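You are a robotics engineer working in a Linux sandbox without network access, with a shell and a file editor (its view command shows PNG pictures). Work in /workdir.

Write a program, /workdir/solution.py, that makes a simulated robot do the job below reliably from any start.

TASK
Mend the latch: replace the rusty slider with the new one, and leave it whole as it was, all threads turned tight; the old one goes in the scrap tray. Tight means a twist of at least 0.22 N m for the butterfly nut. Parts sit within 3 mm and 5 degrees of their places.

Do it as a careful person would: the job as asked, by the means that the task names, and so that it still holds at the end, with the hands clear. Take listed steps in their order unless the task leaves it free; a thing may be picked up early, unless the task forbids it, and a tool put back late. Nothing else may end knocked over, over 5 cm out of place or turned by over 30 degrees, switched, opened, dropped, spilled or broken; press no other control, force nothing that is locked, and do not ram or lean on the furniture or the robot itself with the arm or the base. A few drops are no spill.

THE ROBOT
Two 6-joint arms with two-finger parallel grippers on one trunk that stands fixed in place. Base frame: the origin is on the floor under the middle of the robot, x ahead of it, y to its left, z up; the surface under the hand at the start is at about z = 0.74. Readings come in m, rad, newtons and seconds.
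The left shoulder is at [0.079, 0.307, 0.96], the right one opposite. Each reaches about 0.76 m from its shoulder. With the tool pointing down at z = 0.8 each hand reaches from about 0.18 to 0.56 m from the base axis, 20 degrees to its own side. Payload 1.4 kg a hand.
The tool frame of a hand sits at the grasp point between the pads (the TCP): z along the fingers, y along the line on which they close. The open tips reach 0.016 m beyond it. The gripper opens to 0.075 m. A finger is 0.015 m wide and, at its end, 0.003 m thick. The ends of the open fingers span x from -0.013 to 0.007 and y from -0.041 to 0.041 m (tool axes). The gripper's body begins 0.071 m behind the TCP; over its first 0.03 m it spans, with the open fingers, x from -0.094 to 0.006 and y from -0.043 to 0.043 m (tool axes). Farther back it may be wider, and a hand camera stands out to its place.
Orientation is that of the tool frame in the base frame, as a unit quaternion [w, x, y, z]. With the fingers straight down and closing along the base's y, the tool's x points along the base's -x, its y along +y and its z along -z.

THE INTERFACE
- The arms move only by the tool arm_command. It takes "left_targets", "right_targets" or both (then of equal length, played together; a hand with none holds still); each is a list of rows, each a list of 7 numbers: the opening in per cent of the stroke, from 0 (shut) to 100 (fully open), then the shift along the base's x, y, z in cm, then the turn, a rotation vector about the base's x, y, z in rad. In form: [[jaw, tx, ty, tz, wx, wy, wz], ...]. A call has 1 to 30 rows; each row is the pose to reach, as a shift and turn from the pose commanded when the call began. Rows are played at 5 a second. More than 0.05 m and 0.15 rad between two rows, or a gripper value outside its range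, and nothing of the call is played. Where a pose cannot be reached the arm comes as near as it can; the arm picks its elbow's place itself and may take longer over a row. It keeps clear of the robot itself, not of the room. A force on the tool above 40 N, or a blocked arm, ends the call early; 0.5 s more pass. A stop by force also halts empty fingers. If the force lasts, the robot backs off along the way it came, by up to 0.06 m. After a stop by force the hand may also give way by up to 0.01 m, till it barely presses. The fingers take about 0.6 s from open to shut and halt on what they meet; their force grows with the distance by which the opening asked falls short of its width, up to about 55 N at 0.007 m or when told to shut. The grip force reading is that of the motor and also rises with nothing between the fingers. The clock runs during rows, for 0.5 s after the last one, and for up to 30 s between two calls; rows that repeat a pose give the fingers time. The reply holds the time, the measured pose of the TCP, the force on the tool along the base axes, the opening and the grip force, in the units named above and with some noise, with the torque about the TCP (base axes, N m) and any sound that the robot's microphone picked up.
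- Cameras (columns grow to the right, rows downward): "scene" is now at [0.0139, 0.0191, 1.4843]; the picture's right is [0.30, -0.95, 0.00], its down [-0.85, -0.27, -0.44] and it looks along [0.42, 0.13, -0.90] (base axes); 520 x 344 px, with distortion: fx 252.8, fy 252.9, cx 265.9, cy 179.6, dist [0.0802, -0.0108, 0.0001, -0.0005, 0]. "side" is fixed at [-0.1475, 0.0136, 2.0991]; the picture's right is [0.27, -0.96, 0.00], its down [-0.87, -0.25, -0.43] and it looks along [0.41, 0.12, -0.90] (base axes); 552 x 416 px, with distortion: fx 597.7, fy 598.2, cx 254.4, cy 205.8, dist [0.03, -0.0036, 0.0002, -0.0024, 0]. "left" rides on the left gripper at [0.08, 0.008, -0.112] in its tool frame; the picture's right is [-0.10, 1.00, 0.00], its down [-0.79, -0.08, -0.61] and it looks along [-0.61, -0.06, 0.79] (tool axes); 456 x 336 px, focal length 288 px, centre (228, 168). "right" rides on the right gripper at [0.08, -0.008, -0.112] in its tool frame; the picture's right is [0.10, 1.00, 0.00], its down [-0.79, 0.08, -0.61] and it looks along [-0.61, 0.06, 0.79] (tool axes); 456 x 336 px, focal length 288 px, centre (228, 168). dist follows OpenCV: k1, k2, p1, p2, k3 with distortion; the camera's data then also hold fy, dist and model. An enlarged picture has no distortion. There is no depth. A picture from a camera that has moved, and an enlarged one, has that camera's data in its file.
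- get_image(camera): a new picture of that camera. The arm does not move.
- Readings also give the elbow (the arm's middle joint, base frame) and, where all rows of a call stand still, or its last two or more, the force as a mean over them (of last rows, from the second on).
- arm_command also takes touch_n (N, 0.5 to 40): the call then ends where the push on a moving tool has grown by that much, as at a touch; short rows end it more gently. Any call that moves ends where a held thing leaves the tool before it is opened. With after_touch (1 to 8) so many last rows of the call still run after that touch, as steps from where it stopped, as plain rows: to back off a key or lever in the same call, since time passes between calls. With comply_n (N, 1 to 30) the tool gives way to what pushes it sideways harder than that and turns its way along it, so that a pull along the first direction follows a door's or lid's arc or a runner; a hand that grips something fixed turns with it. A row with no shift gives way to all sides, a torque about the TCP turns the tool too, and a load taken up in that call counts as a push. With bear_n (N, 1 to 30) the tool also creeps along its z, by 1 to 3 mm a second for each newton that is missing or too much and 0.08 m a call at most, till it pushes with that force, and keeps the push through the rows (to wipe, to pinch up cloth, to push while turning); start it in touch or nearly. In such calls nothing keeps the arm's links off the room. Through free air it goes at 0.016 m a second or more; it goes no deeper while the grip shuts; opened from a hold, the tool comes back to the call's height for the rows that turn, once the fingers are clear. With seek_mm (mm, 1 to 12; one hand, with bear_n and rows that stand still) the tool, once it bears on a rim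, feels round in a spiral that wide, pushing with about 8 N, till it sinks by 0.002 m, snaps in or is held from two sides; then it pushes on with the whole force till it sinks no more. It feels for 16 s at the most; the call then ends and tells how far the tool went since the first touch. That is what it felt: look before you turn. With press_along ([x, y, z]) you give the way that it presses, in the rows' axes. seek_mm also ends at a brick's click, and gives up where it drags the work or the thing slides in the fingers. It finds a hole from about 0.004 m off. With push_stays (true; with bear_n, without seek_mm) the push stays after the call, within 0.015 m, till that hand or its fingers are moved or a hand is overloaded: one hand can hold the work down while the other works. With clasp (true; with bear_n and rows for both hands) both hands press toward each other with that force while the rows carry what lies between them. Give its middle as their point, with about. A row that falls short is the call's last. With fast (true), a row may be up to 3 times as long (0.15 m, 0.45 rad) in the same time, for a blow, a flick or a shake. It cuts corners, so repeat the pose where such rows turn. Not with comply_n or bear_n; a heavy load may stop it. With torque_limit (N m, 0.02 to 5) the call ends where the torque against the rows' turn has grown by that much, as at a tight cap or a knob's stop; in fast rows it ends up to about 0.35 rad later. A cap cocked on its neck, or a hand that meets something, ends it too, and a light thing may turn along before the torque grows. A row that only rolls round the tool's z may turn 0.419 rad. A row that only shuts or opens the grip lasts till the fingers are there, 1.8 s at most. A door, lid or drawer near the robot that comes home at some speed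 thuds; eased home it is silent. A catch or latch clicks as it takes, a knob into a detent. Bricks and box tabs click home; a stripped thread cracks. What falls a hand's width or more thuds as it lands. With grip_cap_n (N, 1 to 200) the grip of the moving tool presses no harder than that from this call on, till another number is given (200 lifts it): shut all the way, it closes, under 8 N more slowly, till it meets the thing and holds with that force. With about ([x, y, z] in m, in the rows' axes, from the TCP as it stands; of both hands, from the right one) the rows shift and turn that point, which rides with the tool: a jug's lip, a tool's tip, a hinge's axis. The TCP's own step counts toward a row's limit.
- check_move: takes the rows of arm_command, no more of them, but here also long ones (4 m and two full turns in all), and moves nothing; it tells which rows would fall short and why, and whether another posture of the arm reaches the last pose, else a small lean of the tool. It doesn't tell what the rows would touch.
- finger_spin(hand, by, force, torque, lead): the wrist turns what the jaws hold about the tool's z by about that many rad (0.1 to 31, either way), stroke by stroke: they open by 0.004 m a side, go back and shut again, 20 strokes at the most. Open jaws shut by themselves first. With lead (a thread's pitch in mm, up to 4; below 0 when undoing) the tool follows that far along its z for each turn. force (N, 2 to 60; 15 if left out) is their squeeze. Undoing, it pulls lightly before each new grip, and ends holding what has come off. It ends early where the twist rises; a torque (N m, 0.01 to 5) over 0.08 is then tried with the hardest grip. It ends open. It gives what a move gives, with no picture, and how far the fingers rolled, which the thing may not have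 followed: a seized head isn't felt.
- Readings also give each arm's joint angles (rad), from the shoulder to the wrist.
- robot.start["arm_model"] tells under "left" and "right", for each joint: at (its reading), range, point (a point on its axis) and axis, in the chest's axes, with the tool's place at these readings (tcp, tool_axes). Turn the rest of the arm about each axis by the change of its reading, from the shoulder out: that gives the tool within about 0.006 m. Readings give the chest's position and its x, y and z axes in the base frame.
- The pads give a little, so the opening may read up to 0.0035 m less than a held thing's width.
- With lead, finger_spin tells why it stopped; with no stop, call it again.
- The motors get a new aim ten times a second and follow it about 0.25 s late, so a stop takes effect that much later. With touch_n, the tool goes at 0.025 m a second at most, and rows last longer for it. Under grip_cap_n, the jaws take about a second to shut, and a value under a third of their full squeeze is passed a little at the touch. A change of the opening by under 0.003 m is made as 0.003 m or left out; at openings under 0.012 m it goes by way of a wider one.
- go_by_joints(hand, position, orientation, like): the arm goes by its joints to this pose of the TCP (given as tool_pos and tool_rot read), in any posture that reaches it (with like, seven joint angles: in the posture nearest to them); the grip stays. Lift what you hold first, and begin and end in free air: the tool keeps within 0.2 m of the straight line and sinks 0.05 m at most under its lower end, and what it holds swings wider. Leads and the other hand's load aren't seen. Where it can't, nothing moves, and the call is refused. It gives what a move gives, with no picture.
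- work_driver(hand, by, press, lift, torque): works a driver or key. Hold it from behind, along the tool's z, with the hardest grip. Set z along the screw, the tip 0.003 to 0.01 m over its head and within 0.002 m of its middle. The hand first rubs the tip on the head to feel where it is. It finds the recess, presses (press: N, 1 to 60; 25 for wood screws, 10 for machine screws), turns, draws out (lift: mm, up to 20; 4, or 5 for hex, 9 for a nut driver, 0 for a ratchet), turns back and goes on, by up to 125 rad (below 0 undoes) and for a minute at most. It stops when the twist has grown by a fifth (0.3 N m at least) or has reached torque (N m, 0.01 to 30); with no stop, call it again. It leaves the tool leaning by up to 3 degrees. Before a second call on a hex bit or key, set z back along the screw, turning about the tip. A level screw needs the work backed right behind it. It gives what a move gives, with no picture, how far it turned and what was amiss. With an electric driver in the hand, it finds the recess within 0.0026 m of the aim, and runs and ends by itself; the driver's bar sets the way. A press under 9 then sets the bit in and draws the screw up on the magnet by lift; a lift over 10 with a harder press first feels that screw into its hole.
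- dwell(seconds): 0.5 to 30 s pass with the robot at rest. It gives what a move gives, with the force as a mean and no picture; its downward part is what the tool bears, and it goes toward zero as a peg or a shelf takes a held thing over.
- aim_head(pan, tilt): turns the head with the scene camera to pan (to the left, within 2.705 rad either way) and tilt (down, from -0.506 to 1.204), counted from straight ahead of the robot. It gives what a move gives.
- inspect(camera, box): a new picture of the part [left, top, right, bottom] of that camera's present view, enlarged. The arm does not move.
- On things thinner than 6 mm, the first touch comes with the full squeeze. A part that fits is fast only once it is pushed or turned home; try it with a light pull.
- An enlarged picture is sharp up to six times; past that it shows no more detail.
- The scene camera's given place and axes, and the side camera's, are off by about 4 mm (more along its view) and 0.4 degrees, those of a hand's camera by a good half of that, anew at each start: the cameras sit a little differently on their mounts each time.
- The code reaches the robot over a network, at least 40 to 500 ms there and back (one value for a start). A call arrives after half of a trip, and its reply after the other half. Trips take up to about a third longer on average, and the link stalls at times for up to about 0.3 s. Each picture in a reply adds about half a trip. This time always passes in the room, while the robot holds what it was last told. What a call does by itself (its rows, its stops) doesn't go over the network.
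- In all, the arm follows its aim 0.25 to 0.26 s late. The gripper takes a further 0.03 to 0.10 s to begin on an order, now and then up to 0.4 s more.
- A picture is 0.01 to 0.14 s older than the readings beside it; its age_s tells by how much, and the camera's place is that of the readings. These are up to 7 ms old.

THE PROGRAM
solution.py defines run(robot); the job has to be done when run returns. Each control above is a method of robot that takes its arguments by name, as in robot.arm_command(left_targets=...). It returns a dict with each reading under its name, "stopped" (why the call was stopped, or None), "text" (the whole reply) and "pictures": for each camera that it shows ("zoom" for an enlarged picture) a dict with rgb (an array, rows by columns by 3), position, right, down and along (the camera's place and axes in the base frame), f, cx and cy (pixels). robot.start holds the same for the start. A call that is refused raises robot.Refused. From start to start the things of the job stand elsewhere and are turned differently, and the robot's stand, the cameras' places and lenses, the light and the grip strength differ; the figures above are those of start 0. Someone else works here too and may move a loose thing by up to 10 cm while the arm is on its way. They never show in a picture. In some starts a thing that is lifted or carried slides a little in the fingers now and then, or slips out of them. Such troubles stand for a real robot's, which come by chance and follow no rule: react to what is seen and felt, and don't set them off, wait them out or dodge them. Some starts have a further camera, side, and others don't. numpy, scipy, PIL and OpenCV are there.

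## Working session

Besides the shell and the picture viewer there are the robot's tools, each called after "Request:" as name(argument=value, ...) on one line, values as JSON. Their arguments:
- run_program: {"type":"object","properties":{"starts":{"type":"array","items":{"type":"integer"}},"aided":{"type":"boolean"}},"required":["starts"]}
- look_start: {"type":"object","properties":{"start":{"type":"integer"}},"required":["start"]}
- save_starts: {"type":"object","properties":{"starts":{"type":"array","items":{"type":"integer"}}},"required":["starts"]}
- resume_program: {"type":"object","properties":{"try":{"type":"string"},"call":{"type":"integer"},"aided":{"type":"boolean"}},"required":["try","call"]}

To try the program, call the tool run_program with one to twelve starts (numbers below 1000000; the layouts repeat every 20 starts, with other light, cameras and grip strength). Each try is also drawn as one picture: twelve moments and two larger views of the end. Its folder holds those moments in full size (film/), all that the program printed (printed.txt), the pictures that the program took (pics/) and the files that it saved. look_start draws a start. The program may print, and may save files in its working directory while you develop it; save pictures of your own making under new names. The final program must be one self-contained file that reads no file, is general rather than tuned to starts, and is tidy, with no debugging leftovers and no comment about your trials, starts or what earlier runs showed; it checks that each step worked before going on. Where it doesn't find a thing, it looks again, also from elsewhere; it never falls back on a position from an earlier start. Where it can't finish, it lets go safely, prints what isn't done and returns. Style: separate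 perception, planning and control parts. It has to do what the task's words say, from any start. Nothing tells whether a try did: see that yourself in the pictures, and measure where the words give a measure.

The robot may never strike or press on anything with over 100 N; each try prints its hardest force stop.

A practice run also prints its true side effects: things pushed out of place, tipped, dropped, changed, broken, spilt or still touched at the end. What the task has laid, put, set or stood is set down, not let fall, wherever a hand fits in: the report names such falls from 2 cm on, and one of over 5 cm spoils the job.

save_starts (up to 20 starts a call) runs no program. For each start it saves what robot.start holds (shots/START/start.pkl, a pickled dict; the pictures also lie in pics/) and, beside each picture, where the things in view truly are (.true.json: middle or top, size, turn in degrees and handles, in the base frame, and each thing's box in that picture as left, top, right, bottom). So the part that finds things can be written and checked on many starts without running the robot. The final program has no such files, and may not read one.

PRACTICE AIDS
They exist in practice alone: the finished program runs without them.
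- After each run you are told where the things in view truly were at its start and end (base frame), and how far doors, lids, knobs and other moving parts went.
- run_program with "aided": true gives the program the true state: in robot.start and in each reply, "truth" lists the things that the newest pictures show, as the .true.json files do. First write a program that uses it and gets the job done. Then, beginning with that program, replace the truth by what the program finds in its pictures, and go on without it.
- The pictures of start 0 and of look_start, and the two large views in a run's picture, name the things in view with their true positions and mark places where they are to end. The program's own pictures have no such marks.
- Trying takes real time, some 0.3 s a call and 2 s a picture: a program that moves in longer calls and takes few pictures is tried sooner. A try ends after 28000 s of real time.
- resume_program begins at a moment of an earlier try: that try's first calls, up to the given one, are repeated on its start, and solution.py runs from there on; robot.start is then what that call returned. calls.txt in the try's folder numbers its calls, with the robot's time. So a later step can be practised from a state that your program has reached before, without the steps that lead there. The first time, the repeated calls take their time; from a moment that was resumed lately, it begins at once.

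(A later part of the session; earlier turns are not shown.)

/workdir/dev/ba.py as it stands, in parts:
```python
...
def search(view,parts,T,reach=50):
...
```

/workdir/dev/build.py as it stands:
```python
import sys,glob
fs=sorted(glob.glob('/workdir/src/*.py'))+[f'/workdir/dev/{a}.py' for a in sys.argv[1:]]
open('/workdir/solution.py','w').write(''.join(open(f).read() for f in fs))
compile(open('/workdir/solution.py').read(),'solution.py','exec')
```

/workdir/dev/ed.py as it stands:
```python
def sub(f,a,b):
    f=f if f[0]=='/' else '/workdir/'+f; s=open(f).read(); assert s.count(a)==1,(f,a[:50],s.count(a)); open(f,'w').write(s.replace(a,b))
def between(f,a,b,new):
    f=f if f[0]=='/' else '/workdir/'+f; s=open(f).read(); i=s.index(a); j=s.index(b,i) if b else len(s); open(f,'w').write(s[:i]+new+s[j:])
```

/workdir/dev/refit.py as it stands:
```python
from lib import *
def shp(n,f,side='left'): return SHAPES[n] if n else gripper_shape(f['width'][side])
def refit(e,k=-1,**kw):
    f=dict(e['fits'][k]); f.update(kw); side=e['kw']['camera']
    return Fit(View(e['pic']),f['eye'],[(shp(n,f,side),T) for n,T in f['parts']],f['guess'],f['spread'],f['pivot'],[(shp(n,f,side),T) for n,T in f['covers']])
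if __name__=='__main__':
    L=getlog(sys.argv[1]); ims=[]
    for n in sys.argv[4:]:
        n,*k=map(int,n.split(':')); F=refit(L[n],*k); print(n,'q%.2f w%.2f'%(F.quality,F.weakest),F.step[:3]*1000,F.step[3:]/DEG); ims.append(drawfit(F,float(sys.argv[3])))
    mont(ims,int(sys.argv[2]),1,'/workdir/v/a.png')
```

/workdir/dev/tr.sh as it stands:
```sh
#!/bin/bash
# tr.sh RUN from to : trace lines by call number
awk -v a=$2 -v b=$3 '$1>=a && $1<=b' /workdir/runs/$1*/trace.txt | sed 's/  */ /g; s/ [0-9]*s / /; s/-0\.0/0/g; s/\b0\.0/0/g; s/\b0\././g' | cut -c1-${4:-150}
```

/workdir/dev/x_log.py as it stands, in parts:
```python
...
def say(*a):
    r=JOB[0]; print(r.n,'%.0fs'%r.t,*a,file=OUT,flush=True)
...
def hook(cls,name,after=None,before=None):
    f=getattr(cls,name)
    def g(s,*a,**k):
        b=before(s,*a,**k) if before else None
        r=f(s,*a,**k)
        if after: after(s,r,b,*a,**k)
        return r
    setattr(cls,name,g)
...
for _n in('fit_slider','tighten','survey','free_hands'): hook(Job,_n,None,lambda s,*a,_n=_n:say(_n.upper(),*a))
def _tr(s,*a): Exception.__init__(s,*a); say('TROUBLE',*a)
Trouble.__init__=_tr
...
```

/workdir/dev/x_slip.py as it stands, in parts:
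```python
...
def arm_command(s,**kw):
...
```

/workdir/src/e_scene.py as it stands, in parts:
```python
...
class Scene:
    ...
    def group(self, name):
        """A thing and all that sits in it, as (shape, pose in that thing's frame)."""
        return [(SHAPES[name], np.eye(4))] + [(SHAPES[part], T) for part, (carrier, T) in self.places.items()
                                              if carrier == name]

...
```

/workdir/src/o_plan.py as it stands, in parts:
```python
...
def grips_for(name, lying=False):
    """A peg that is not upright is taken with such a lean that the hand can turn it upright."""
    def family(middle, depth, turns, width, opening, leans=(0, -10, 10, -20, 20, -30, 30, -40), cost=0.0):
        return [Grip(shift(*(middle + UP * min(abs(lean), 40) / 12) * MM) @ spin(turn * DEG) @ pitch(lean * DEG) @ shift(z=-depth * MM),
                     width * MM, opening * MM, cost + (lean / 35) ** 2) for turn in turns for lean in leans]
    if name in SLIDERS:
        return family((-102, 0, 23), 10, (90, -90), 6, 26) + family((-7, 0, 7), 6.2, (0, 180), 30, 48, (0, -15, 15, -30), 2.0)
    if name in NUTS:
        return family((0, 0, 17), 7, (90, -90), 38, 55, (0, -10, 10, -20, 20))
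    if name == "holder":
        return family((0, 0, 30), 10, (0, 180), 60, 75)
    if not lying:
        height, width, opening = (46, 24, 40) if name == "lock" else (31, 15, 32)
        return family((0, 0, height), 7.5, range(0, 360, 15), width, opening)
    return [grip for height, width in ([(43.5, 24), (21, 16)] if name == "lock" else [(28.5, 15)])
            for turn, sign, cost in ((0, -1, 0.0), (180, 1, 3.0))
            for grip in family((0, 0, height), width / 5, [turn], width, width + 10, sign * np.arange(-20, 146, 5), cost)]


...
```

View /workdir/runs/029_start129/film.png

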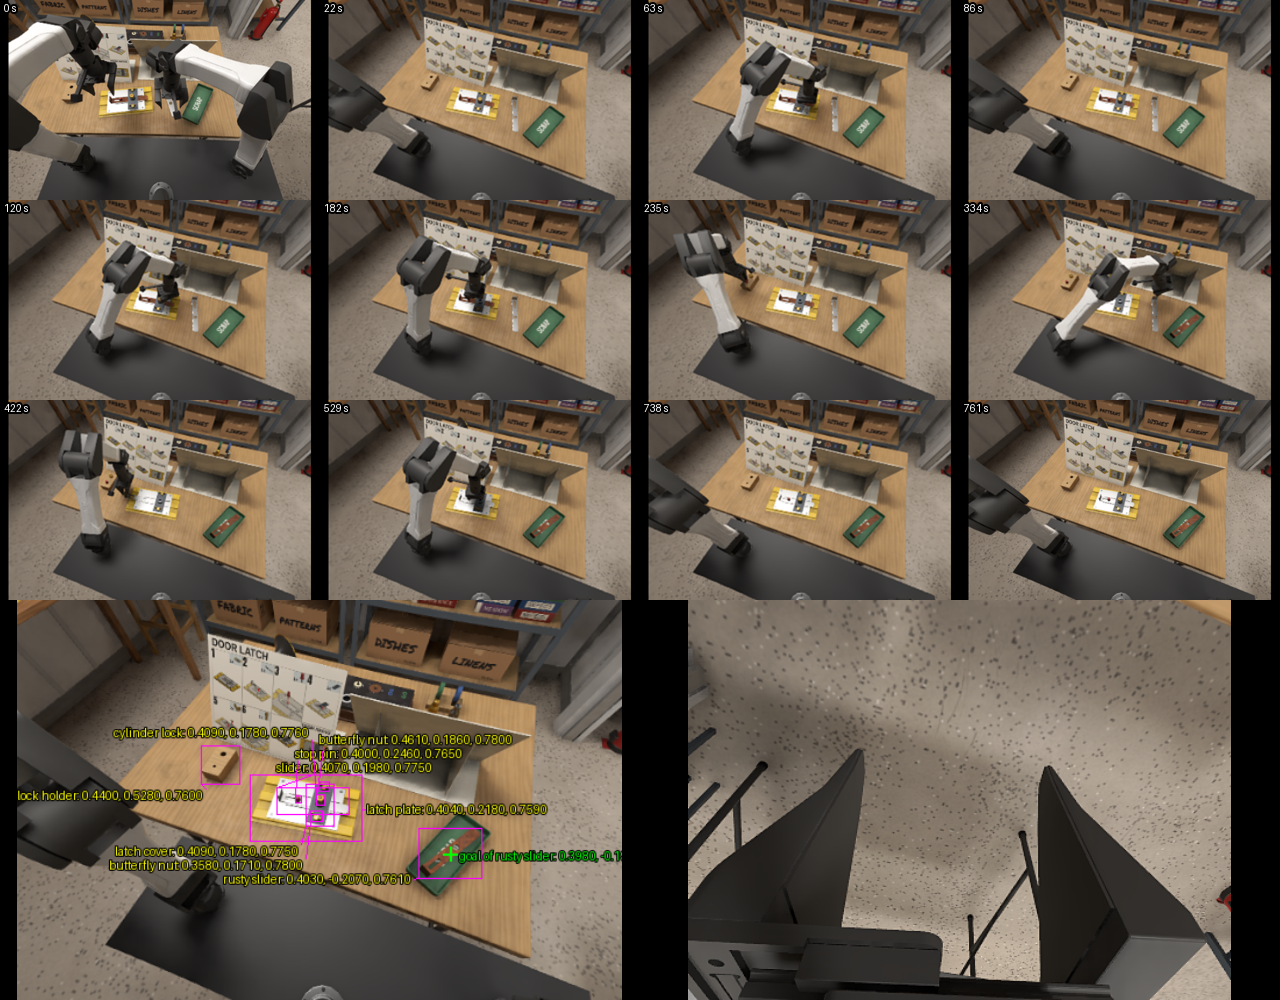

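```bash
cd /workdir; sed -n 28,36p runs/029_start129/calls.txt | cut -c1-260; dev/tr.sh 029_start129 52 70 150; echo; dev/tr.sh 029_start123 143 170 150; ls runs/029_start129/pics | head -40 | tr '\n' ' '
```

```text
28 57.2 s arm_command
29 57.2 s get_image
30 63.1 s arm_command
31 64.5 s arm_command
32 65.3 s arm_command
33 66.3 s arm_command
34 67.7 s arm_command
35 69.7 s arm_command
36 71.2 s arm_command
52 examine new slider .62 [419 -25 740] [-0 -0 -164]
53 fit find_seated plate q0.66 w0.61 n2795 [.2 .1 .1][.3 -.1 0]
53 fit measure lock q0.80 w0.78 n167 [.1 .1 .1][0 0 0]
53 seated lock plate True col0.86
54 fit find_seated plate q0.68 w0.67 n2644 [.7 .5 -.7][.6 -.1 .1]
54 fit measure pin q0.65 w0.54 n44 [0 0 .2][0 0 0]
54 seated pin plate True col0.80
54 MOVE lock left w24/30/0 holder [26 0 5] 105
56 travel left [414 189 836] off [-4.3 3.0 1.9][.2 .3 .6] trim [0 0 0][0 0 0]
57 fit locate plate q0.62 w0.58 n1396 [-3.6 -9.8 -2.5][1.7 1.1 -1.3]
58 settle z67 off [-1.4 .6 -.6][.1 .3 0] F [-0 1 -0] w40.0
59 fit locate plate q0.64 w0.58 n1316 [.1 .4 .7][0 .1 .1]
60 centre_on z48 off [-1.0 -.6 -1.1][0 .2 -.1] F [0 0 -1] w40.0
63 !! arm_command ['heard: pop']
63 draw_peg z59 off [.2 -.4 -.3][.2 .1 -.2] F [1 -1 -1] w23.0
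65 draw_peg z92 off [.1 .9 .5][.2 -.1 .2] F [0 0 -0] w23.0
66 fit in_fingers lock q0.69 w0.63 n242 [-.2 -.1 0][.1 .2 0]
67 fit locate plate q0.61 w0.58 n1160 [0 .6 -.2][0 0 0]
69 travel left [473 543 830] off [1.5 -1.9 10.9][.3 -1.0 -.5] trim [.5 -.2 .2][0 -.1 0]
70 fit locate holder q0.74 w0.70 n257 [-7.0 -2.1 -.3][.1 .5 .2]

143 fit locate plate q0.58 w0.44 n456 [-3.5 .7 -1.4][.5 1.4 -.2]
144 settle z45 off [-.3 -.1 -.9][.1 0 -.1] F [-0 -0 -2] w6.7
145 fit in_fingers rusty slider q0.65 w0.51 n328 [-.3 -.1 .1][.2 -.6 .1]
146 fit locate plate q0.47 w0.45 n484 [-.6 -1.2 .1][0 .2 .4]
147 settle z42 off [.4 1.6 .5][.1 0 .1] F [1 0 -3] w6.7
148 settle z42 off [-.7 .3 -.8][.1 .2 .2] F [0 -0 -3] w6.7
151 lay_slider z26 off [17.4 .8 7.7][-.2 -4.1 2.2] F [2 2 1] w6.7
152 slide z25 off [.1 -8.6 9.2][-2.4 -.8 .4] F [-0 -0 2] w6.7
154 slide z24 off [-4.0 19.0 11.5][2.3 -.1 -.3] F [-2 7 4] w6.7
155 slide z24 off [-.4 13.5 11.4][2.6 0 -.4] F [1 3 3] w6.7
158 MOVED []
159 travel left [356 466 819] off [-3.1 -.3 -3.6][-.4 1.4 -.3] trim [-.2 -.1 .9][-.1 0 -.1]
160 fit locate plate q0.65 w0.55 n989 [1.3 1.4 2.4][.1 .4 -.6]
161 settle z56 off [-1.5 -1.0 -.4][-.2 .3 -.1] F [-1 -0 1] w25.8
162 fit locate plate q0.63 w0.52 n924 [-.5 .2 -.4][0 .1 0]
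162 fit measure rusty slider q0.66 w0.56 n379 [-.1 0 0][0 0 0]
163 centre_on z31 off [-.3 -.8 0][0 .1 -.2] F [2 3 -2] w25.8
164 shove z31 off [-1.0 2.4 0][.6 .4 -.1] F [1 1 -1] w25.8
165 shove z31 off [-1.4 3.4 .1][.8 .2 .1] F [1 0 -1] w25.8
166 shove z31 off [-2.0 2.5 .9][.6 .4 0] F [-3 -0 -0] w25.8
167 shove z31 off [-1.6 3.1 -.2][.6 .3 .1] F [1 0 -1] w25.8
168 centre_on z31 off [-1.8 .5 .3][.2 .2 0] F [-0 -0 -0] w25.8
169 centre_on z31 off [-1.0 -.4 .4][0 .1 -.1] F [-1 -1 -1] w25.8
000_left.json 000_left.png 000_right.json 000_right.png 000_scene.json 000_scene.png 000_side.json 000_side.png 001_zoom.json 001_zoom.png 002_zoom.json 002_zoom.png 011_scene.json 011_scene.png 012_zoom.json 012_zoom.png 013_zoom.json 013_zoom.png 014_zoom.json 014_zoom.png 015_zoom.json 015_zoom.png 016_zoom.json 016_zoom.png 017_zoom.json 017_zoom.png 018_zoom.json 018_zoom.png 020_zoom.json 020_zoom.png 022_zoom.json 022_zoom.png 023_zoom.json 023_zoom.png 025_zoom.json 025_zoom.png 026_zoom.json 026_zoom.png 027_zoom.json 027_zoom.png 
```

```bash
cd /workdir; sed -n 59,63p runs/029_start129/calls.txt; ls runs/029_start129/ runs/029_start129/film | tr '\n' ' '; grep -c "missed" runs/02[5-9]*/printed.txt | grep -v ":0"; python3 - <<'EOF'
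import re,glob
# duration of the call after each last centre_on (the shutting)
import numpy as np
for d in sorted(glob.glob('runs/029_*')):
    T={int(l.split()[0]):float(l.split()[1]) for l in open(d+'/calls.txt') if l[0].isdigit()}
    L=[l for l in open(d+'/trace.txt')]
    out=[]
    for a,b in zip(L,L[1:]):
        if 'centre_on' in a:
            n=int(a.split()[0]); m=int(b.split()[0])
            if m>n+1 or 'TROUBLE' in b: out.append(round(T[n+1]-T[n],1))
    print(d[-3:],out)
EOF
```

```text
59 114.5 s get_image
60 120.2 s arm_command
61 121.6 s arm_command
62 122.4 s arm_command
63 128.0 s arm_command
runs/029_start129/: calls.txt film film.png fix.pkl log.pkl pics printed.txt solution.py trace.txt  runs/029_start129/film: 00_0s.png 01_22s.png 02_63s.png 03_86s.png 04_120s.png 05_182s.png 06_235s.png 07_334s.png 08_422s.png 09_529s.png 10_738s.png 11_761s.png runs/028_start112/printed.txt:3
runs/028_start94/printed.txt:1
runs/029_start129/printed.txt:1
121 [1.5, 1.4, 1.5, 1.4, 1.4, 1.5, 1.5, 1.5, 1.4, 1.4, 1.5, 1.5]
122 [1.4, 1.3, 1.4, 1.4, 1.3, 1.4, 1.3, 1.4, 1.3, 1.3, 1.4]
123 [1.3, 1.4, 1.4, 1.4, 1.4, 1.3, 1.4, 1.4, 1.4, 1.4, 1.4]
125 [1.5, 1.4, 1.5, 1.3, 1.4, 1.4, 1.6, 1.5, 1.4, 1.4, 1.4]
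127 [1.5, 1.6, 1.5, 1.5, 1.5, 1.6, 1.5, 1.5, 1.5, 1.5, 1.5]
129 [1.4, 1.4, 1.4, 1.4, 1.4, 1.4, 1.4, 1.9, 1.4, 1.4]
132 [1.4, 1.4, 1.4, 1.4, 1.4, 1.5, 1.4, 1.4, 1.4, 1.4]
134 [1.6, 1.6, 1.6, 1.6, 1.6, 1.7, 1.6, 1.6, 1.6, 1.6, 1.7, 1.6]
135 [1.4, 1.4, 1.4, 1.4, 1.3, 1.4, 1.4, 1.4, 1.4, 1.4, 1.4]
136 [1.6, 1.5, 1.5, 1.5, 1.5, 1.5, 1.5, 1.5, 1.5, 1.6, 1.5]
137 [1.4, 1.4, 1.3, 1.4, 1.3, 1.3, 1.4, 1.3, 1.4, 1.4, 1.4]
139 [1.6, 1.6, 1.6, 1.7, 1.7, 1.6, 1.7, 1.6, 1.7, 1.6, 1.7]
```

```bash
cd /workdir; cat > solution.py <<'EOF'
def run(robot):
    print(robot.start["left_width"], robot.start["left_gripper_force"], robot.start["stopped"])
    for _ in range(2):
        r = robot.arm_command(left_targets=[[0,0,0,0,0,0,0]])
        print(r["time"], r["left_width"], r["left_gripper_force"])
EOF
```

```text
(no output)
```

Request:
resume_program(try="029_start129", call=31)

```text
start 129: the program ran to its end; ended at 66 s after 2 calls; force stops 0; side effects: dr cover is still touched; picture: runs/030_start129/film.png
truly, at the start (base frame, m): latch plate middle [0.404, 0.218, 0.759], turned -82.0 degrees; slider middle [0.415, -0.036, 0.757], turned -164.0 degrees; latch cover middle [0.409, 0.178, 0.775], turned -82.0 degrees; stop pin middle [0.4, 0.246, 0.765], turned -82.0 degrees; butterfly nut middle [0.358, 0.171, 0.78], turned -82.0 degrees; butterfly nut middle [0.461, 0.186, 0.78], turned -82.0 degrees; cylinder lock middle [0.409, 0.178, 0.776], turned -82.0 degrees; rusty slider middle [0.406, 0.198, 0.775], turned -82.0 degrees; scrap top [0.398, -0.199, 0.744], turned -116.0 degrees; scrap tray middle [0.398, -0.199, 0.752], turned -116.0 degrees; lock holder middle [0.44, 0.53, 0.76], turned -90.0 degrees; latch leaflet middle [0.633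, 0.412, 0.873], turned -91.0 degrees; radio leaflet middle [0.659, -0.04, 0.873], turned 90.0 degrees
truly, at the end (base frame, m): latch plate middle [0.404, 0.218, 0.759], turned -82.0 degrees; slider middle [0.415, -0.036, 0.757], turned -164.0 degrees; latch cover middle [0.409, 0.178, 0.775], turned -82.0 degrees; stop pin middle [0.4, 0.246, 0.765], turned -82.0 degrees; butterfly nut middle [0.358, 0.171, 0.78], turned -82.0 degrees; butterfly nut middle [0.461, 0.186, 0.78], turned -82.0 degrees; cylinder lock middle [0.409, 0.178, 0.776], turned -82.0 degrees; rusty slider middle [0.406, 0.198, 0.775], turned -82.0 degrees; scrap top [0.398, -0.199, 0.744], turned -116.0 degrees; latch leaflet middle [0.633, 0.412, 0.873], turned -91.0 degrees; radio leaflet middle [0.659, -0.04, 0.873], turned 90.0 degrees; lock holder middle [0.44, 0.53, 0.76], turned -90.0 degrees; scrap tray middle [0.398, -0.199, 0.752], turned -116.0 degrees
0.0292 57.8 None
65.3 0.0292 58.0
66.0 0.0292 57.7
```

```bash
cd /workdir; cat runs/02[789]_*/trace.txt | grep "draw_peg z" | awk '{print $NF}' | sort | uniq -c | tr '\n' ' '; python3 - <<'EOF'
import re,glob
import numpy as np
from collections import defaultdict
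D=defaultdict(list)
for d in sorted(glob.glob('runs/02[79]_*')):
    L=[l for l in open(d+'/trace.txt')]
    for a,b in zip(L,L[1:]):
        if 'centre_on' in a and 'centre_on' not in b:
            m=re.search(r'z(\d+) off \[(\S+) (\S+) (\S+?)\]',a); w=round(float(a.split()[-1][1:]))
            D[w].append(float(m.group(4)))
for w,v in D.items(): print(w,len(v),np.round([np.mean(v),np.std(v),min(v),max(v)],1))
EOF
```

```text
      1 w0.0      10 w13.3       5 w13.4       1 w13.5       1 w13.6       2 w13.7       3 w13.8      14 w13.9      19 w14.0       5 w14.1      17 w14.2       5 w14.3      10 w14.4      11 w14.5      13 w14.6       8 w14.7      17 w14.8       6 w14.9       3 w15.0       6 w15.1       6 w15.2       2 w15.6       4 w22.6       4 w22.7      19 w22.8      47 w22.9      59 w23.0       2 w23.1       4 w23.2 40 48 [-0.1  0.7 -2.2  1.4]
32 47 [ 0.   0.8 -1.5  2.7]
26 142 [-0.   0.8 -3.2  3.1]
55 44 [-0.1  0.9 -3.3  1.6]
75 9 [-0.8  1.1 -2.9  1.1]
48 7 [1.7 0.9 0.1 2.8]
54 2 [-0.5  0.2 -0.7 -0.3]
27 2 [-0.8  0.2 -1.  -0.5]
```

```bash
cd /workdir; cat > dev/t.py <<'EOF'
from ed import *
sub('src/o_plan.py','(46, 24, 40) if name == "lock" else (31, 15, 32)','(47, 24, 40) if name == "lock" else (31.5, 15, 32)')
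sub('src/o_plan.py','family((0, 0, height), 7.5, range','family((0, 0, height), 7, range')
sub('dev/x_log.py',"def _tr(s,*a)","hook(Arm,'set_jaw',lambda s,r,b,w:say('    jaw %.0f -> %.1f'%(w*1000,s.width*1000)))\ndef _tr(s,*a)")
EOF
cd dev; python3 t.py; python3 mock.py 13 5 2>&1 | tail -4; cd ..; python3 dev/build.py x_base x_log x_slip; rm -rf old/src_031; cp -r src old/src_031
```

```text
13 hol:lw60/0/-20> loc:lw24/0/10>holder pin:lw15/0/0>holder rus:lw6/90/-40>tray new:lw6/-90/0> new:lw6/90/0>plate pin:lw15/0/0>plate loc:lw24/0/10>plate The latch is mended.
    177 moves 633s cpu 7s
5 hol:lw60/0/0> loc:lw24/0/0>holder pin:lw15/0/0>holder rus:lw6/90/0> rus:lw6/90/-40>tray new:lw6/90/10>plate pin:lw15/0/0>plate loc:lw24/0/0>plate hol:lw60/0/0> The latch is mended.
    188 moves 655s cpu 7s
```

Request:
run_program(starts=[105,94,109,112,107,140,141,142,143,144,146,148], aided=true)

```text
start 105: the simulator could not run this start; take another

start 94: the program ran to its end; ended at 1120 s after 378 calls; force stops 0; side effects: none; picture: runs/031_start94/film.png
truly, at the start (base frame, m): latch plate middle [0.317, 0.307, 0.759], turned -108.0 degrees; slider middle [0.325, 0.075, 0.757], turned 6.0 degrees; latch cover middle [0.305, 0.269, 0.775], turned -108.0 degrees; stop pin middle [0.326, 0.333, 0.765], turned -108.0 degrees; butterfly nut middle [0.255, 0.285, 0.78], turned -108.0 degrees; butterfly nut middle [0.354, 0.252, 0.78], turned -108.0 degrees; cylinder lock middle [0.305, 0.269, 0.776], turned -108.0 degrees; rusty slider middle [0.311, 0.288, 0.775], turned -108.0 degrees; scrap top [0.359, -0.141, 0.744], turned -120.0 degrees; lock holder middle [0.39, 0.53, 0.76], turned -90.0 degrees; latch leaflet middle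 [0.575, 0.419, 0.873], turned -90.0 degrees; scrap tray middle [0.359, -0.141, 0.752], turned -120.0 degrees; radio leaflet middle [0.609, -0.04, 0.873], turned 90.0 degrees
truly, at the end (base frame, m): latch plate middle [0.317, 0.307, 0.759], turned -108.0 degrees; slider middle [0.311, 0.287, 0.775], turned -108.0 degrees; latch cover middle [0.305, 0.269, 0.775], turned -108.0 degrees; stop pin middle [0.326, 0.333, 0.765], turned -107.0 degrees; butterfly nut middle [0.256, 0.285, 0.78], turned -144.0 degrees; butterfly nut middle [0.354, 0.253, 0.78], turned -134.0 degrees; cylinder lock middle [0.305, 0.269, 0.776], turned 169.0 degrees; rusty slider middle [0.368, -0.15, 0.761], turned -37.0 degrees; scrap top [0.359, -0.141, 0.744], turned -120.0 degrees; lock holder middle [0.391, 0.527, 0.76], turned -91.0 degrees
SLIP lock 1 up 78 call 47
Trouble in standing the lock in the holder: the lock has slipped from the fingers.
SLIP lock 2 up 36 call 85
Trouble in standing the lock in the holder: the lock has slipped from the fingers.
The latch is mended.
real 2605s

start 109: the program ran to its end; ended at 1288 s after 358 calls; force stops 0; side effects: none; picture: runs/031_start109/film.png
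truly, at the start (base frame, m): latch plate middle [0.404, 0.218, 0.759], turned -82.0 degrees; slider middle [0.415, -0.036, 0.757], turned -164.0 degrees; latch cover middle [0.409, 0.178, 0.775], turned -82.0 degrees; stop pin middle [0.4, 0.246, 0.765], turned -82.0 degrees; butterfly nut middle [0.358, 0.171, 0.78], turned -82.0 degrees; butterfly nut middle [0.461, 0.186, 0.78], turned -82.0 degrees; cylinder lock middle [0.409, 0.178, 0.776], turned -82.0 degrees; rusty slider middle [0.406, 0.198, 0.775], turned -82.0 degrees; scrap top [0.398, -0.199, 0.744], turned -116.0 degrees; scrap tray middle [0.398, -0.199, 0.752], turned -116.0 degrees; lock holder middle [0.44, 0.53, 0.76], turned -90.0 degrees; radio leaflet middle [0.659, -0.04, 0.873], turned 90.0 degrees; latch leaflet middle [0.633, 0.412, 0.873], turned -91.0 degrees
truly, at the end (base frame, m): latch plate middle [0.404, 0.218, 0.759], turned -82.0 degrees; slider middle [0.406, 0.198, 0.775], turned -82.0 degrees; latch cover middle [0.409, 0.178, 0.775], turned -82.0 degrees; stop pin middle [0.4, 0.246, 0.765], turned -82.0 degrees; butterfly nut middle [0.358, 0.171, 0.78], turned -109.0 degrees; butterfly nut middle [0.461, 0.186, 0.78], turned -109.0 degrees; cylinder lock middle [0.409, 0.178, 0.776], turned -24.0 degrees; rusty slider middle [0.404, -0.206, 0.761], turned -34.0 degrees; scrap top [0.398, -0.199, 0.744], turned -116.0 degrees; lock holder middle [0.438, 0.525, 0.76], turned -94.0 degrees
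Trouble in scrapping the rusty slider: the left arm stopped in row 8 (left hand): the held thing left the tool; the commanded pose is now the measured one.
SLIP lock 2 up 60 call 251
Trouble in fitting the lock: the lock has slipped from the fingers.
The latch is mended.
real 2754s

start 112: the program ran to its end; ended at 1266 s after 365 calls; force stops 0; side effects: none; picture: runs/031_start112/film.png
truly, at the start (base frame, m): latch plate middle [0.352, 0.313, 0.759], turned -85.0 degrees; slider middle [0.399, 0.07, 0.757], turned 154.0 degrees; latch cover middle [0.355, 0.274, 0.775], turned -85.0 degrees; stop pin middle [0.35, 0.341, 0.765], turned -85.0 degrees; butterfly nut middle [0.303, 0.269, 0.78], turned -85.0 degrees; butterfly nut middle [0.407, 0.278, 0.78], turned -85.0 degrees; cylinder lock middle [0.355, 0.274, 0.776], turned -85.0 degrees; rusty slider middle [0.354, 0.293, 0.775], turned -85.0 degrees; scrap top [0.374, -0.112, 0.744], turned -109.0 degrees; scrap tray middle [0.374, -0.112, 0.752], turned -109.0 degrees; lock holder middle [0.44, 0.58, 0.76], turned -90.0 degrees; radio leaflet middle [0.659, 0.01, 0.873], turned 90.0 degrees; latch leaflet middle [0.623, 0.522, 0.873], turned -90.0 degrees
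truly, at the end (base frame, m): latch plate middle [0.352, 0.314, 0.759], turned -85.0 degrees; slider middle [0.354, 0.294, 0.775], turned -85.0 degrees; latch cover middle [0.355, 0.274, 0.775], turned -85.0 degrees; stop pin middle [0.35, 0.341, 0.765], turned -86.0 degrees; butterfly nut middle [0.304, 0.269, 0.78], turned -112.0 degrees; butterfly nut middle [0.407, 0.278, 0.78], turned -112.0 degrees; cylinder lock middle [0.355, 0.274, 0.776], turned -85.0 degrees; rusty slider middle [0.384, -0.116, 0.761], turned -20.0 degrees; scrap top [0.374, -0.112, 0.744], turned -109.0 degrees; lock holder middle [0.439, 0.578, 0.76], turned -91.0 degrees
SLIP rusty slider 1 up 74 call 92
Trouble in scrapping the rusty slider: the rusty slider has slipped from the fingers.
SLIP new slider 1 up 69 call 162
Trouble in fitting the new slider: the new slider has slipped from the fingers.
Trouble in fitting the new slider: the new slider is not where it was.
The latch is mended.
real 2778s

start 107: the simulator could not run this start; take another

start 140: the program ran to its end; ended at 1303 s after 406 calls; force stops 0; side effects: none; picture: runs/031_start140/film.png
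truly, at the start (base frame, m): latch plate middle [0.374, 0.243, 0.759], turned -103.0 degrees; slider middle [0.419, -0.013, 0.757], turned 32.0 degrees; latch cover middle [0.365, 0.204, 0.775], turned -103.0 degrees; stop pin middle [0.38, 0.27, 0.765], turned -103.0 degrees; butterfly nut middle [0.314, 0.216, 0.78], turned -103.0 degrees; butterfly nut middle [0.416, 0.192, 0.78], turned -103.0 degrees; cylinder lock middle [0.365, 0.204, 0.776], turned -103.0 degrees; rusty slider middle [0.369, 0.224, 0.775], turned -103.0 degrees; scrap top [0.405, -0.169, 0.744], turned -93.0 degrees; scrap tray middle [0.405, -0.169, 0.752], turned -93.0 degrees; lock holder middle [0.44, 0.53, 0.76], turned -90.0 degrees; radio leaflet middle [0.659, -0.04, 0.873], turned 90.0 degrees; latch leaflet middle [0.618, 0.461, 0.873], turned -91.0 degrees
truly, at the end (base frame, m): latch plate middle [0.374, 0.243, 0.759], turned -103.0 degrees; slider middle [0.37, 0.224, 0.775], turned -103.0 degrees; latch cover middle [0.365, 0.204, 0.775], turned -103.0 degrees; stop pin middle [0.38, 0.27, 0.765], turned -104.0 degrees; butterfly nut middle [0.314, 0.216, 0.78], turned -130.0 degrees; butterfly nut middle [0.416, 0.192, 0.78], turned -129.0 degrees; cylinder lock middle [0.365, 0.204, 0.776], turned 119.0 degrees; rusty slider middle [0.41, -0.171, 0.761], turned -4.0 degrees; scrap top [0.405, -0.169, 0.744], turned -93.0 degrees; lock holder middle [0.439, 0.525, 0.76], turned -93.0 degrees
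SLIP new slider 2 up 50 call 142
Trouble in fitting the new slider: the new slider has slipped from the fingers.
SLIP lock 2 up 84 call 295
Trouble in fitting the lock: the lock has slipped from the fingers.
The latch is mended.
real 2817s

start 141: the program ran to its end; ended at 1368 s after 404 calls; force stops 0; side effects: none; picture: runs/031_start141/film.png
truly, at the start (base frame, m): latch plate middle [0.384, 0.278, 0.759], turned -84.0 degrees; slider middle [0.367, 0.053, 0.757], turned -10.0 degrees; latch cover middle [0.388, 0.238, 0.775], turned -84.0 degrees; stop pin middle [0.381, 0.306, 0.765], turned -84.0 degrees; butterfly nut middle [0.336, 0.233, 0.78], turned -84.0 degrees; butterfly nut middle [0.44, 0.244, 0.78], turned -84.0 degrees; cylinder lock middle [0.388, 0.238, 0.776], turned -84.0 degrees; rusty slider middle [0.386, 0.258, 0.775], turned -84.0 degrees; scrap top [0.378, -0.121, 0.744], turned -108.0 degrees; scrap tray middle [0.378, -0.121, 0.752], turned -108.0 degrees; lock holder middle [0.44, 0.53, 0.76], turned -90.0 degrees; latch leaflet middle [0.628, 0.461, 0.873], turned -92.0 degrees; radio leaflet middle [0.659, -0.04, 0.873], turned 90.0 degrees
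truly, at the end (base frame, m): latch plate middle [0.384, 0.278, 0.759], turned -84.0 degrees; slider middle [0.386, 0.258, 0.775], turned -84.0 degrees; latch cover middle [0.388, 0.238, 0.775], turned -84.0 degrees; stop pin middle [0.381, 0.306, 0.765], turned -84.0 degrees; butterfly nut middle [0.336, 0.233, 0.78], turned -111.0 degrees; butterfly nut middle [0.44, 0.244, 0.78], turned -108.0 degrees; cylinder lock middle [0.388, 0.238, 0.776], turned -84.0 degrees; rusty slider middle [0.383, -0.12, 0.761], turned -19.0 degrees; scrap top [0.378, -0.121, 0.744], turned -108.0 degrees; lock holder middle [0.449, 0.531, 0.76], turned -89.0 degrees
SLIP rusty slider 1 up 75 call 102
Trouble in scrapping the rusty slider: the rusty slider has slipped from the fingers.
Trouble in scrapping the rusty slider: the tray is not where it was.
SLIP new slider 1 up 51 call 198
Trouble in fitting the new slider: the new slider has slipped from the fingers.
The latch is mended.
real 2866s

start 142: the simulator could not run this start; take another

start 143: the program ran to its end; ended at 1485 s after 406 calls; force stops 1, the hardest at 40 N; side effects: none; picture: runs/031_start143/film.png
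truly, at the start (base frame, m): latch plate middle [0.408, 0.293, 0.759], turned -73.0 degrees; slider middle [0.472, 0.045, 0.757], turned 29.0 degrees; latch cover middle [0.419, 0.255, 0.775], turned -73.0 degrees; stop pin middle [0.4, 0.32, 0.765], turned -73.0 degrees; butterfly nut middle [0.369, 0.24, 0.78], turned -73.0 degrees; butterfly nut middle [0.469, 0.27, 0.78], turned -73.0 degrees; cylinder lock middle [0.419, 0.255, 0.776], turned -73.0 degrees; rusty slider middle [0.414, 0.274, 0.775], turned -73.0 degrees; scrap top [0.451, -0.136, 0.744], turned -104.0 degrees; scrap tray middle [0.451, -0.136, 0.752], turned -104.0 degrees; lock holder middle [0.49, 0.58, 0.76], turned -90.0 degrees; latch leaflet middle [0.674, 0.47, 0.873], turned -90.0 degrees
truly, at the end (base frame, m): latch plate middle [0.408, 0.293, 0.759], turned -73.0 degrees; slider middle [0.414, 0.274, 0.775], turned -73.0 degrees; latch cover middle [0.419, 0.255, 0.775], turned -73.0 degrees; stop pin middle [0.4, 0.32, 0.765], turned 11.0 degrees; butterfly nut middle [0.369, 0.24, 0.78], turned -100.0 degrees; butterfly nut middle [0.469, 0.27, 0.78], turned -97.0 degrees; cylinder lock middle [0.419, 0.255, 0.776], turned -73.0 degrees; rusty slider middle [0.456, -0.139, 0.761], turned -14.0 degrees; scrap top [0.451, -0.136, 0.744], turned -104.0 degrees
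SLIP pin 1 up 55 call 64
Trouble in standing the pin in the holder: the pin has slipped from the fingers.
Trouble in standing the pin in the holder: the left arm stopped in row 8 (left hand): the force on the tool passed its limit at 40 N (the readings are from after the stop); the commanded pose is now the measured one.
SLIP rusty slider 1 up 78 call 162
Trouble in scrapping the rusty slider: the rusty slider has slipped from the fingers.
The latch is mended.
real 3090s

start 144: the simulator could not run this start; take another

start 146: the simulator could not run this start; take another

start 148: the simulator could not run this start; take another
```

```bash
cd /workdir; ls -d runs/031_*; for s in 105 107 142 144 146 148; do ls runs/031_start$s 2>&1 | tr '\n' ' '; echo; done; free -g; dev/tr.sh 031_start143 64 135 170 | grep -v "examine\|find_seated\|fit measure\|fit <list"
```

```text
runs/031_start105
runs/031_start107
runs/031_start109
runs/031_start112
runs/031_start140
runs/031_start141
runs/031_start142
runs/031_start143
runs/031_start144
runs/031_start146
runs/031_start148
runs/031_start94
pics printed.txt solution.py trace.txt 
pics printed.txt solution.py trace.txt 
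pics printed.txt solution.py trace.txt 
pics printed.txt solution.py trace.txt 
pics printed.txt solution.py trace.txt 
pics printed.txt solution.py trace.txt 
               total        used        free      shared  buff/cache   available
Mem:               3           0           3           0           0           3
Swap:              0           0           0
64 fit locate plate q0.59 w0.58 n976 [0 .7 .1][0 0 .1]
64 SLIP pin up 55
66 TROUBLE the pin has slipped from the fingers
66 SURVEY
66 FREE_HANDS
69 jaw 32 -> 32.0
71 travel left [98 517 990] off [3.3 6.9 0][.4 -.1 .4] trim [-.3 0 -.2][0 .1 0]
84 seated rusty slider plate True col0.69
85 seated new slider plate False col0.31
87 seated lock holder True col1.00
88 seated pin plate False col0.00
89 seated pin holder False col0.00
90 seated pin plate False col0.00
91 seated pin holder False col0.00
92 fit fit pin q0.63 w0.58 n84 [.1 .2 .1][.5 -2.1 .8]
92 fit fit pin q0.40 w0.29 n86 [.7 -1.1 -.1][.8 2.6 -3.2]
92 fit fit pin q0.54 w0.37 n84 [-.1 .3 .1][.8 -.8 3.9]
92 fit fit pin q0.35 w0.20 n76 [.4 .3 .4][.8 -4.1 -1.9]
92 fit fit pin q0.36 w0.14 n90 [-.5 -.7 -.7][3.4 -1.2 -3.1]
92 fit fit pin q0.51 w0.33 n82 [.6 -1.7 -.4][-2.3 .7 -9.3]
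92 fit fit pin q0.24 w0.18 n72 [-.2 0 -.1][-4.2 3.1 .3]
92 fit fit pin q0.38 w0.30 n89 [1.9 .8 1.4][-3.5 -4.8 7.2]
92 searchfit pin q0.63 [454.7 324.5 766.9] tilt 97
92 fallen pin True [473.7 329.7 769.8] [ 126.5 17.4 -111.5] [('pin', [.455, .339, .767], -74.0, 95)]
92 MOVE pin left w15/180/50 holder [-26 0 21] -45
93 travel left [445 322 812] off [1.8 -.3 3.9][-.2 -.4 -.2] trim [0 0 0][0 0 0]
94 fit fit pin q0.66 w0.64 n125 [2.1 -.8 3.1][-.7 2.3 0]
94 fit fit pin q0.66 w0.57 n117 [-.1 -1.3 3.7][1.7 -6.2 -.3]
94 fit fit pin q0.34 w0.32 n143 [-.1 -1.2 4.5][-.7 1.9 .5]
94 searchfit pin q0.66 [456.6 323.5 770.4] tilt 95
95 settle z43 off [-1.9 .3 -1.6][-.1 .5 .1] F [-1 0 -0] w24.8
96 fit fit pin q0.66 w0.60 n104 [-1.5 1.3 .4][-.3 1.0 -.1]
96 fit fit pin q0.65 w0.56 n101 [-2.3 1.1 .3][2.6 -9.2 -.1]
96 fit fit pin q0.37 w0.35 n131 [-.8 1.6 2.8][-.6 1.1 .8]
96 searchfit pin q0.66 [455.0 324.8 770.8] tilt 94
97 !! arm_command ['stopped in row 8 (left hand): the force on the tool passed its limit at 40 N (the readings are from after the stop); the commanded pose is now the mea
97 TROUBLE the left arm stopped in row 8 (left hand): the force on the tool passed its limit at 40 N (the readings are from after the stop); the commanded pose is now the
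97 SURVEY
97 FREE_HANDS
100 jaw 25 -> 24.8
102 travel left [98 517 990] off [-.2 -.8 -1.9][.1 .5 0] trim [.7 -.1 .6][0 -.2 0]
115 seated rusty slider plate True col0.69
116 seated new slider plate False col0.28
118 seated lock holder True col1.00
119 seated pin plate False col0.20
120 seated pin holder False col0.00
121 seated pin plate False col0.00
122 seated pin holder False col0.00
123 fit fit pin q0.65 w0.63 n86 [0 -.1 -.1][.5 -2.1 .8]
123 fit fit pin q0.43 w0.29 n86 [0 -.4 -.2][.2 4.1 -3.1]
123 fit fit pin q0.55 w0.39 n85 [.1 .7 .3][.8 -1.4 3.9]
123 fit fit pin q0.37 w0.24 n76 [-.2 -.2 -.1][1.5 -5.8 -2.0]
123 fit fit pin q0.39 w0.19 n92 [.6 -.5 .1][2.8 .1 -2.8]
123 fit fit pin q0.53 w0.39 n84 [.6 -1.3 -.2][-2.3 1.0 -9.1]
123 fit fit pin q0.24 w0.22 n72 [-.5 0 -.3][3.6 2.9 1.6]
123 fit fit pin q0.23 w0.20 n69 [-.3 .7 .1][-2.1 3.4 .8]
123 searchfit pin q0.65 [454.9 324.7 766.7] tilt 97
123 fallen pin True [473.7 329.8 769.8] [ 126.4 17.5 -111.5] [('pin', [.455, .339, .767], -74.0, 95)]
123 MOVE pin left w15/180/55 holder [-26 0 21] -45
124 travel left [445 322 812] off [-.4 .3 5.1][-.1 .1 -.2] trim [0 0 0][0 0 0]
125 fit fit pin q0.68 w0.67 n133 [2.2 -.8 2.9][-.7 2.4 -.1]
125 fit fit pin q0.65 w0.56 n126 [-.2 -1.3 3.8][1.4 -5.2 -.5]
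125 fit fit pin q0.57 w0.49 n140 [5.3 0 1.8][-2.3 8.4 .4]
125 searchfit pin q0.68 [456.7 323.6 770.2] tilt 95
126 settle z43 off [-3.8 -.8 -3.5][.1 .8 0] F [1 0 -1] w24.8
127 settle z43 off [.1 -.3 .2][.1 -.1 .1] F [-0 1 -0] w24.8
128 fit fit pin q0.67 w0.64 n115 [-.4 1.2 0][-.1 .4 .1]
128 fit fit pin q0.66 w0.59 n111 [-2.5 .7 .3][2.3 -8.1 0]
128 fit fit pin q0.48 w0.40 n128 [4.2 2.3 -1.2][-1.8 6.3 .5]
128 searchfit pin q0.67 [456.2 324.8 770.2] tilt 94
129 centre_on z27 off [.4 .4 .5][.1 -.2 -.1] F [2 1 -2] w24.8
130 jaw 0 -> 13.6
133 travel left [463 561 839] off [-.9 -4.4 -9.6][-1.4 .7 -1.2] trim [2.6 .7 2.4][-.1 -.5 -.1]
134 fit locate holder q0.69 w0.66 n238 [2.1 10.5 .5][-.5 .9 -.2]
135 settle z75 off [1.3 -.6 -1.4][-.5 -.7 -.2] F [1 1 -0] w13.6
```

```bash
cd /workdir; for s in 105 107 142 144 146 148; do echo == $s; cat runs/031_start$s/printed.txt | cut -c1-150; tail -2 runs/031_start$s/trace.txt | cut -c1-150; ls -l --time-style=full-iso runs/031_start$s/trace.txt | awk '{print $7}'; done; (dmesg 2>&1 | grep -i "killed\|oom" | tail -8 | cut -c1-220)
```

```text
== 105
SLIP lock 1 up 77 call 47
Trouble in standing the lock in the holder: the lock has slipped from the fingers.
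SLIP new slider 1 up 92 call 191
Trouble in fitting the new slider: the new slider has slipped from the fingers.
221 664s   fit fit rusty slider q0.25 w0.22 n501 [0.9 0.0 0.2][0.8 -2.9 -0.8]
221 664s   searchfit new slider q0.26 [287.9 332.3 796.1] tilt 17
08:19:31.118016361
== 107
SLIP pin 1 up 70 call 64
Trouble in standing the pin in the holder: the pin has slipped from the fingers.
Trouble in standing the pin in the holder: no hand can take the pin where it has to go.
105 175s   fit measure rusty slider q0.73 w0.63 n315 [0.4 0.2 0.0][-0.0 -0.0 0.0]
105 175s  seated rusty slider plate True col0.69
08:19:29.722016424
== 142
SLIP pin 2 up 55 call 185
Trouble in fitting the pin: the pin has slipped from the fingers.
202 651s  examine first leaflet 0.65 [668 -142 740] [0 0 180]
203 651s  examine second leaflet 0.78 [646 299 740] [0 0 -1]
08:20:14.626014407
== 144
66 179s   fit locate plate q0.61 w0.57 n1594 [-0.2 -0.3 0.3][0.0 -0.0 -0.0]
67 187s   travel left [470 576 832] off [0.6 -3.3 9.1][-0.2 -0.7 0.5] trim [1.9 -0.2 1.6][-0.1 -0.2 0.1]
07:55:48.162080264
== 146
SLIP lock 1 up 77 call 39
Trouble in standing the lock in the holder: the lock has slipped from the fingers.
73 172s   fit fit lock q0.70 w0.69 n294 [0.8 1.4 0.7][0.1 -0.1 0.3]
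73 172s   fit fit lock q0.45 w0.41 n265 [1.9 1.6 -4.8][0.2 -2.9 0.3]
08:08:56.078044880
== 148
89 224s     slide z26 off [4.9 -8.8 5.8][-2.7 -1.2 0.1] F [0 -1 -0] w6.7
90 224s   fit locate plate q0.50 w0.46 n445 [0.9 4.7 2.4][0.7 1.3 0.4]
07:55:16.822081672
```

```bash
cd /workdir; F='find_seated\|fit measure\|fit fit'; dev/tr.sh 031_start105 191 225 150 | grep -v "$F" | tail -22; echo; grep -B7 -A1 "TROUBLE the tray" runs/031_start141/trace.txt | cut -c1-140; grep "examine tray" runs/031_start141/trace.txt; echo; grep -v "$F" runs/031_start112/trace.txt | grep -B12 -A22 "TROUBLE the new slider is not where" | grep -v "examine [pfsth]" | cut -c1-140
```

```text
192 TROUBLE the new slider has slipped from the fingers
192 SURVEY
192 FREE_HANDS
195 jaw 26 -> 25.9
197 travel left [98 517 990] off [-.2 -.3 -3.4][-.6 .3 -.9] trim [.1 -.5 1.3][0 0 -.1]
205 examine plate .60 [302 300 740] [-0 -0 -92]
206 examine tray .50 [315 -136 740] [0 0 171]
207 examine tray .35 [311 -166 740] [0 0 171]
208 examine tray .47 [227 -123 740] [0 0 -10]
209 examine tray .47 [302 -136 740] [0 0 -10]
210 examine first leaflet .78 [566 451 740] [0 0 -4]
211 examine second leaflet .67 [606 -36 740] [0 0 180]
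212 examine holder .57 [382 565 740] [0 0 1]
213 seated rusty slider tray True col1.00
214 seated new slider plate False col0.56
215 examine new slider .22 [169 420 740] [0 0 -87]
216 examine new slider 05 [189 67 740] [0 0 6]
217 examine new slider .30 [170 489 740] [0 0 90]
218 examine new slider .24 [163 457 740] [0 0 86]
219 searchfit new slider q0.60 [320.0 84.0 780.0] tilt 8
220 searchfit new slider q0.49 [297.9 -97.7 803.3] tilt 16
221 searchfit new slider q0.26 [287.9 332.3 796.1] tilt 17

136 476s   searchfit rusty slider q0.65 [329.0 438.3 767.1] tilt 6
137 483s     centre_on z13 off [-0.1 -0.5 -0.6][-0.1 -0.0 -0.1] F [1 -0 -0] w48.0
138 484s     jaw 0 -> 29.3
141 499s   travel left [346 -119 795] off [1.6 0.4 10.2][-0.2 -0.6 0.7] trim [0.8 0.1 0.6][0.0 -0.2 0.0]
142 499s   fit in_fingers rusty slider q0.63 w0.52 n170 [0.3 0.3 0.6][0.0 -0.3 0.4]
143 499s   fit locate tray q0.53 w0.16 n231 [1.1 3.6 -5.6][0.7 0.7 0.2]
143 499s   fit locate tray q0.53 w0.18 n230 [0.9 3.4 -5.6][1.1 1.1 0.4]
143 499s TROUBLE the tray is not where it was
143 499s SURVEY
17 17s  examine tray 0.74 [370 -127 740] [0 0 162]
117 302s  examine tray 0.74 [370 -127 740] [0 0 162]
156 522s  examine tray 0.74 [370 -127 740] [0 0 -18]
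214 804s  examine tray 0.53 [369 -124 740] [0 0 -18]
397 1341s  examine tray 0.54 [369 -124 740] [0 0 -18]

182 602s  seated rusty slider tray True col1.00
183 602s  seated new slider plate False col0.56
184 602s  examine new slider 0.62 [399 64 740] [0 0 155]
185 602s  seated lock holder True col1.00
186 602s  seated pin holder True col0.80
186 602s FIT_SLIDER
186 602s MOVE new slider left w6/90/-10 plate [20 0 18] 0
188 751s   travel left [491 20 802] off [2.3 -1.6 6.2][-0.2 -1.0 0.5] trim [0.0 0.0 0.0][0.0 0.0 0.0]
189 751s   fit locate rusty slider q0.19 w0.05 n408 [2.7 -25.6 8.1][-1.7 -0.9 1.5]
189 751s   fit locate rusty slider q0.48 w0.19 n327 [-60.5 -10.8 0.9][1.0 -0.0 -3.2]
189 751s TROUBLE the new slider is not where it was
189 751s SURVEY
189 751s FREE_HANDS
192 766s   travel left [98 517 990] off [2.0 2.8 -2.4][0.2 -0.0 -0.5] trim [0.0 0.0 0.0][0.0 0.0 0.0]
205 766s  seated rusty slider tray True col1.00
206 766s  seated new slider plate False col0.88
207 766s  examine new slider 0.63 [336 61 740] [0 0 153]
208 766s  seated lock holder True col1.00
209 766s  seated pin holder True col1.00
209 766s FIT_SLIDER
209 766s MOVE new slider left w6/90/10 plate [20 0 18] 0
211 810s   travel left [428 15 802] off [1.5 -3.5 9.6][-0.9 -0.5 0.5] trim [0.0 0.0 0.0][0.0 0.0 0.0]
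212 810s   fit locate rusty slider q0.61 w0.53 n425 [0.2 0.4 -5.2][1.1 1.1 -0.4]
213 816s     settle z38 off [-0.9 0.8 0.0][0.1 0.1 0.0] F [-1 -1 0] w26.0
214 816s   fit locate rusty slider q0.62 w0.41 n397 [-1.6 0.9 0.1][0.1 0.1 0.1]
215 823s     centre_on z14 off [1.0 -1.0 2.9][-0.1 -0.4 0.3] F [0 -0 1] w26.0
216 824s     jaw 0 -> 6.7
219 835s   travel left [329 508 823] off [1.6 3.0 4.8][0.6 -0.5 -0.6] trim [0.3 -0.3 -0.0][-0.1 -0.0 -0.0]
```

```bash
cd /workdir; dev/tr.sh 031_start141 163 175 150 | grep -v "find_seated\|measure"; cd dev; python3 refit.py 031_start141 2 1.4 143 $(grep "fit locate tray" ../runs/031_start141/trace.txt | sed -n 3p | cut -d' ' -f1); cat ../runs/029_*/trace.txt ../runs/031_*/trace.txt | grep "fit locate tray" | awk '{print $6,$7}' | tr '\n' ';'
```

```text
163 seated pin holder True col1.00
163 MOVE rusty slider left w30/180/-30 None [300 555 740] -120
164 travel left [305 563 791] off [.3 2.7 3.9][-.4 -.3 -.1] trim [0 0 0][0 0 0]
165 fit in_fingers rusty slider q0.67 w0.59 n180 [.4 .1 -.3][.1 -.4 .1]
166 settle z31 off [-2.3 -1.9 -2.7][-.6 .5 -.1] F [-2 -1 -3] w29.3
167 settle z31 off [-1.2 .6 .9][.1 0 .1] F [-1 -3 -2] w29.3
168 set_down z-3 off [6.9 5.3 7.9][1.6 -1.2 .1] F [-1 -2 0] w29.3
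170 jaw 48 -> 48.3
171 MOVED [('rusty slider', [.309, .564, .809], -120.0, 1)]
171 MOVE rusty slider left w6/-90/-10 tray [5 0 4] 0
172 travel left [356 650 802] off [2.3 1.0 6.1][1.0 -.3 -.5] trim [2.1 1.1 1.6][.4 -.3 0]
173 fit locate rusty slider q0.67 w0.54 n380 [-2.2 -.9 1.0][.1 .5 .2]
174 settle z38 off [2.5 1.5 1.0][.4 -.3 0] F [-0 -0 -0] w26.2
175 settle z38 off [-1.7 -1.7 -2.4][-.4 .1 .2] F [1 2 0] w26.2
143 q0.53 w0.18 [ 0.9  3.4 -5.6] [1.1 1.1 0.4]
186 q0.64 w0.63 [-3.3  1.4  4.8] [-0.9  0.3 -0.4]
q0.64 w0.63;q0.64 w0.63;q0.77 w0.73;q0.60 w0.55;q0.73 w0.71;q0.61 w0.61;q0.51 w0.49;q0.59 w0.57;q0.58 w0.58;q0.79 w0.70;q0.75 w0.73;q0.75 w0.68;q0.69 w0.67;q0.66 w0.64;q0.66 w0.66;q0.75 w0.69;q0.53 w0.16;q0.53 w0.18;q0.64 w0.63;q0.58 w0.56;q0.75 w0.68;q0.56 w0.53;
```

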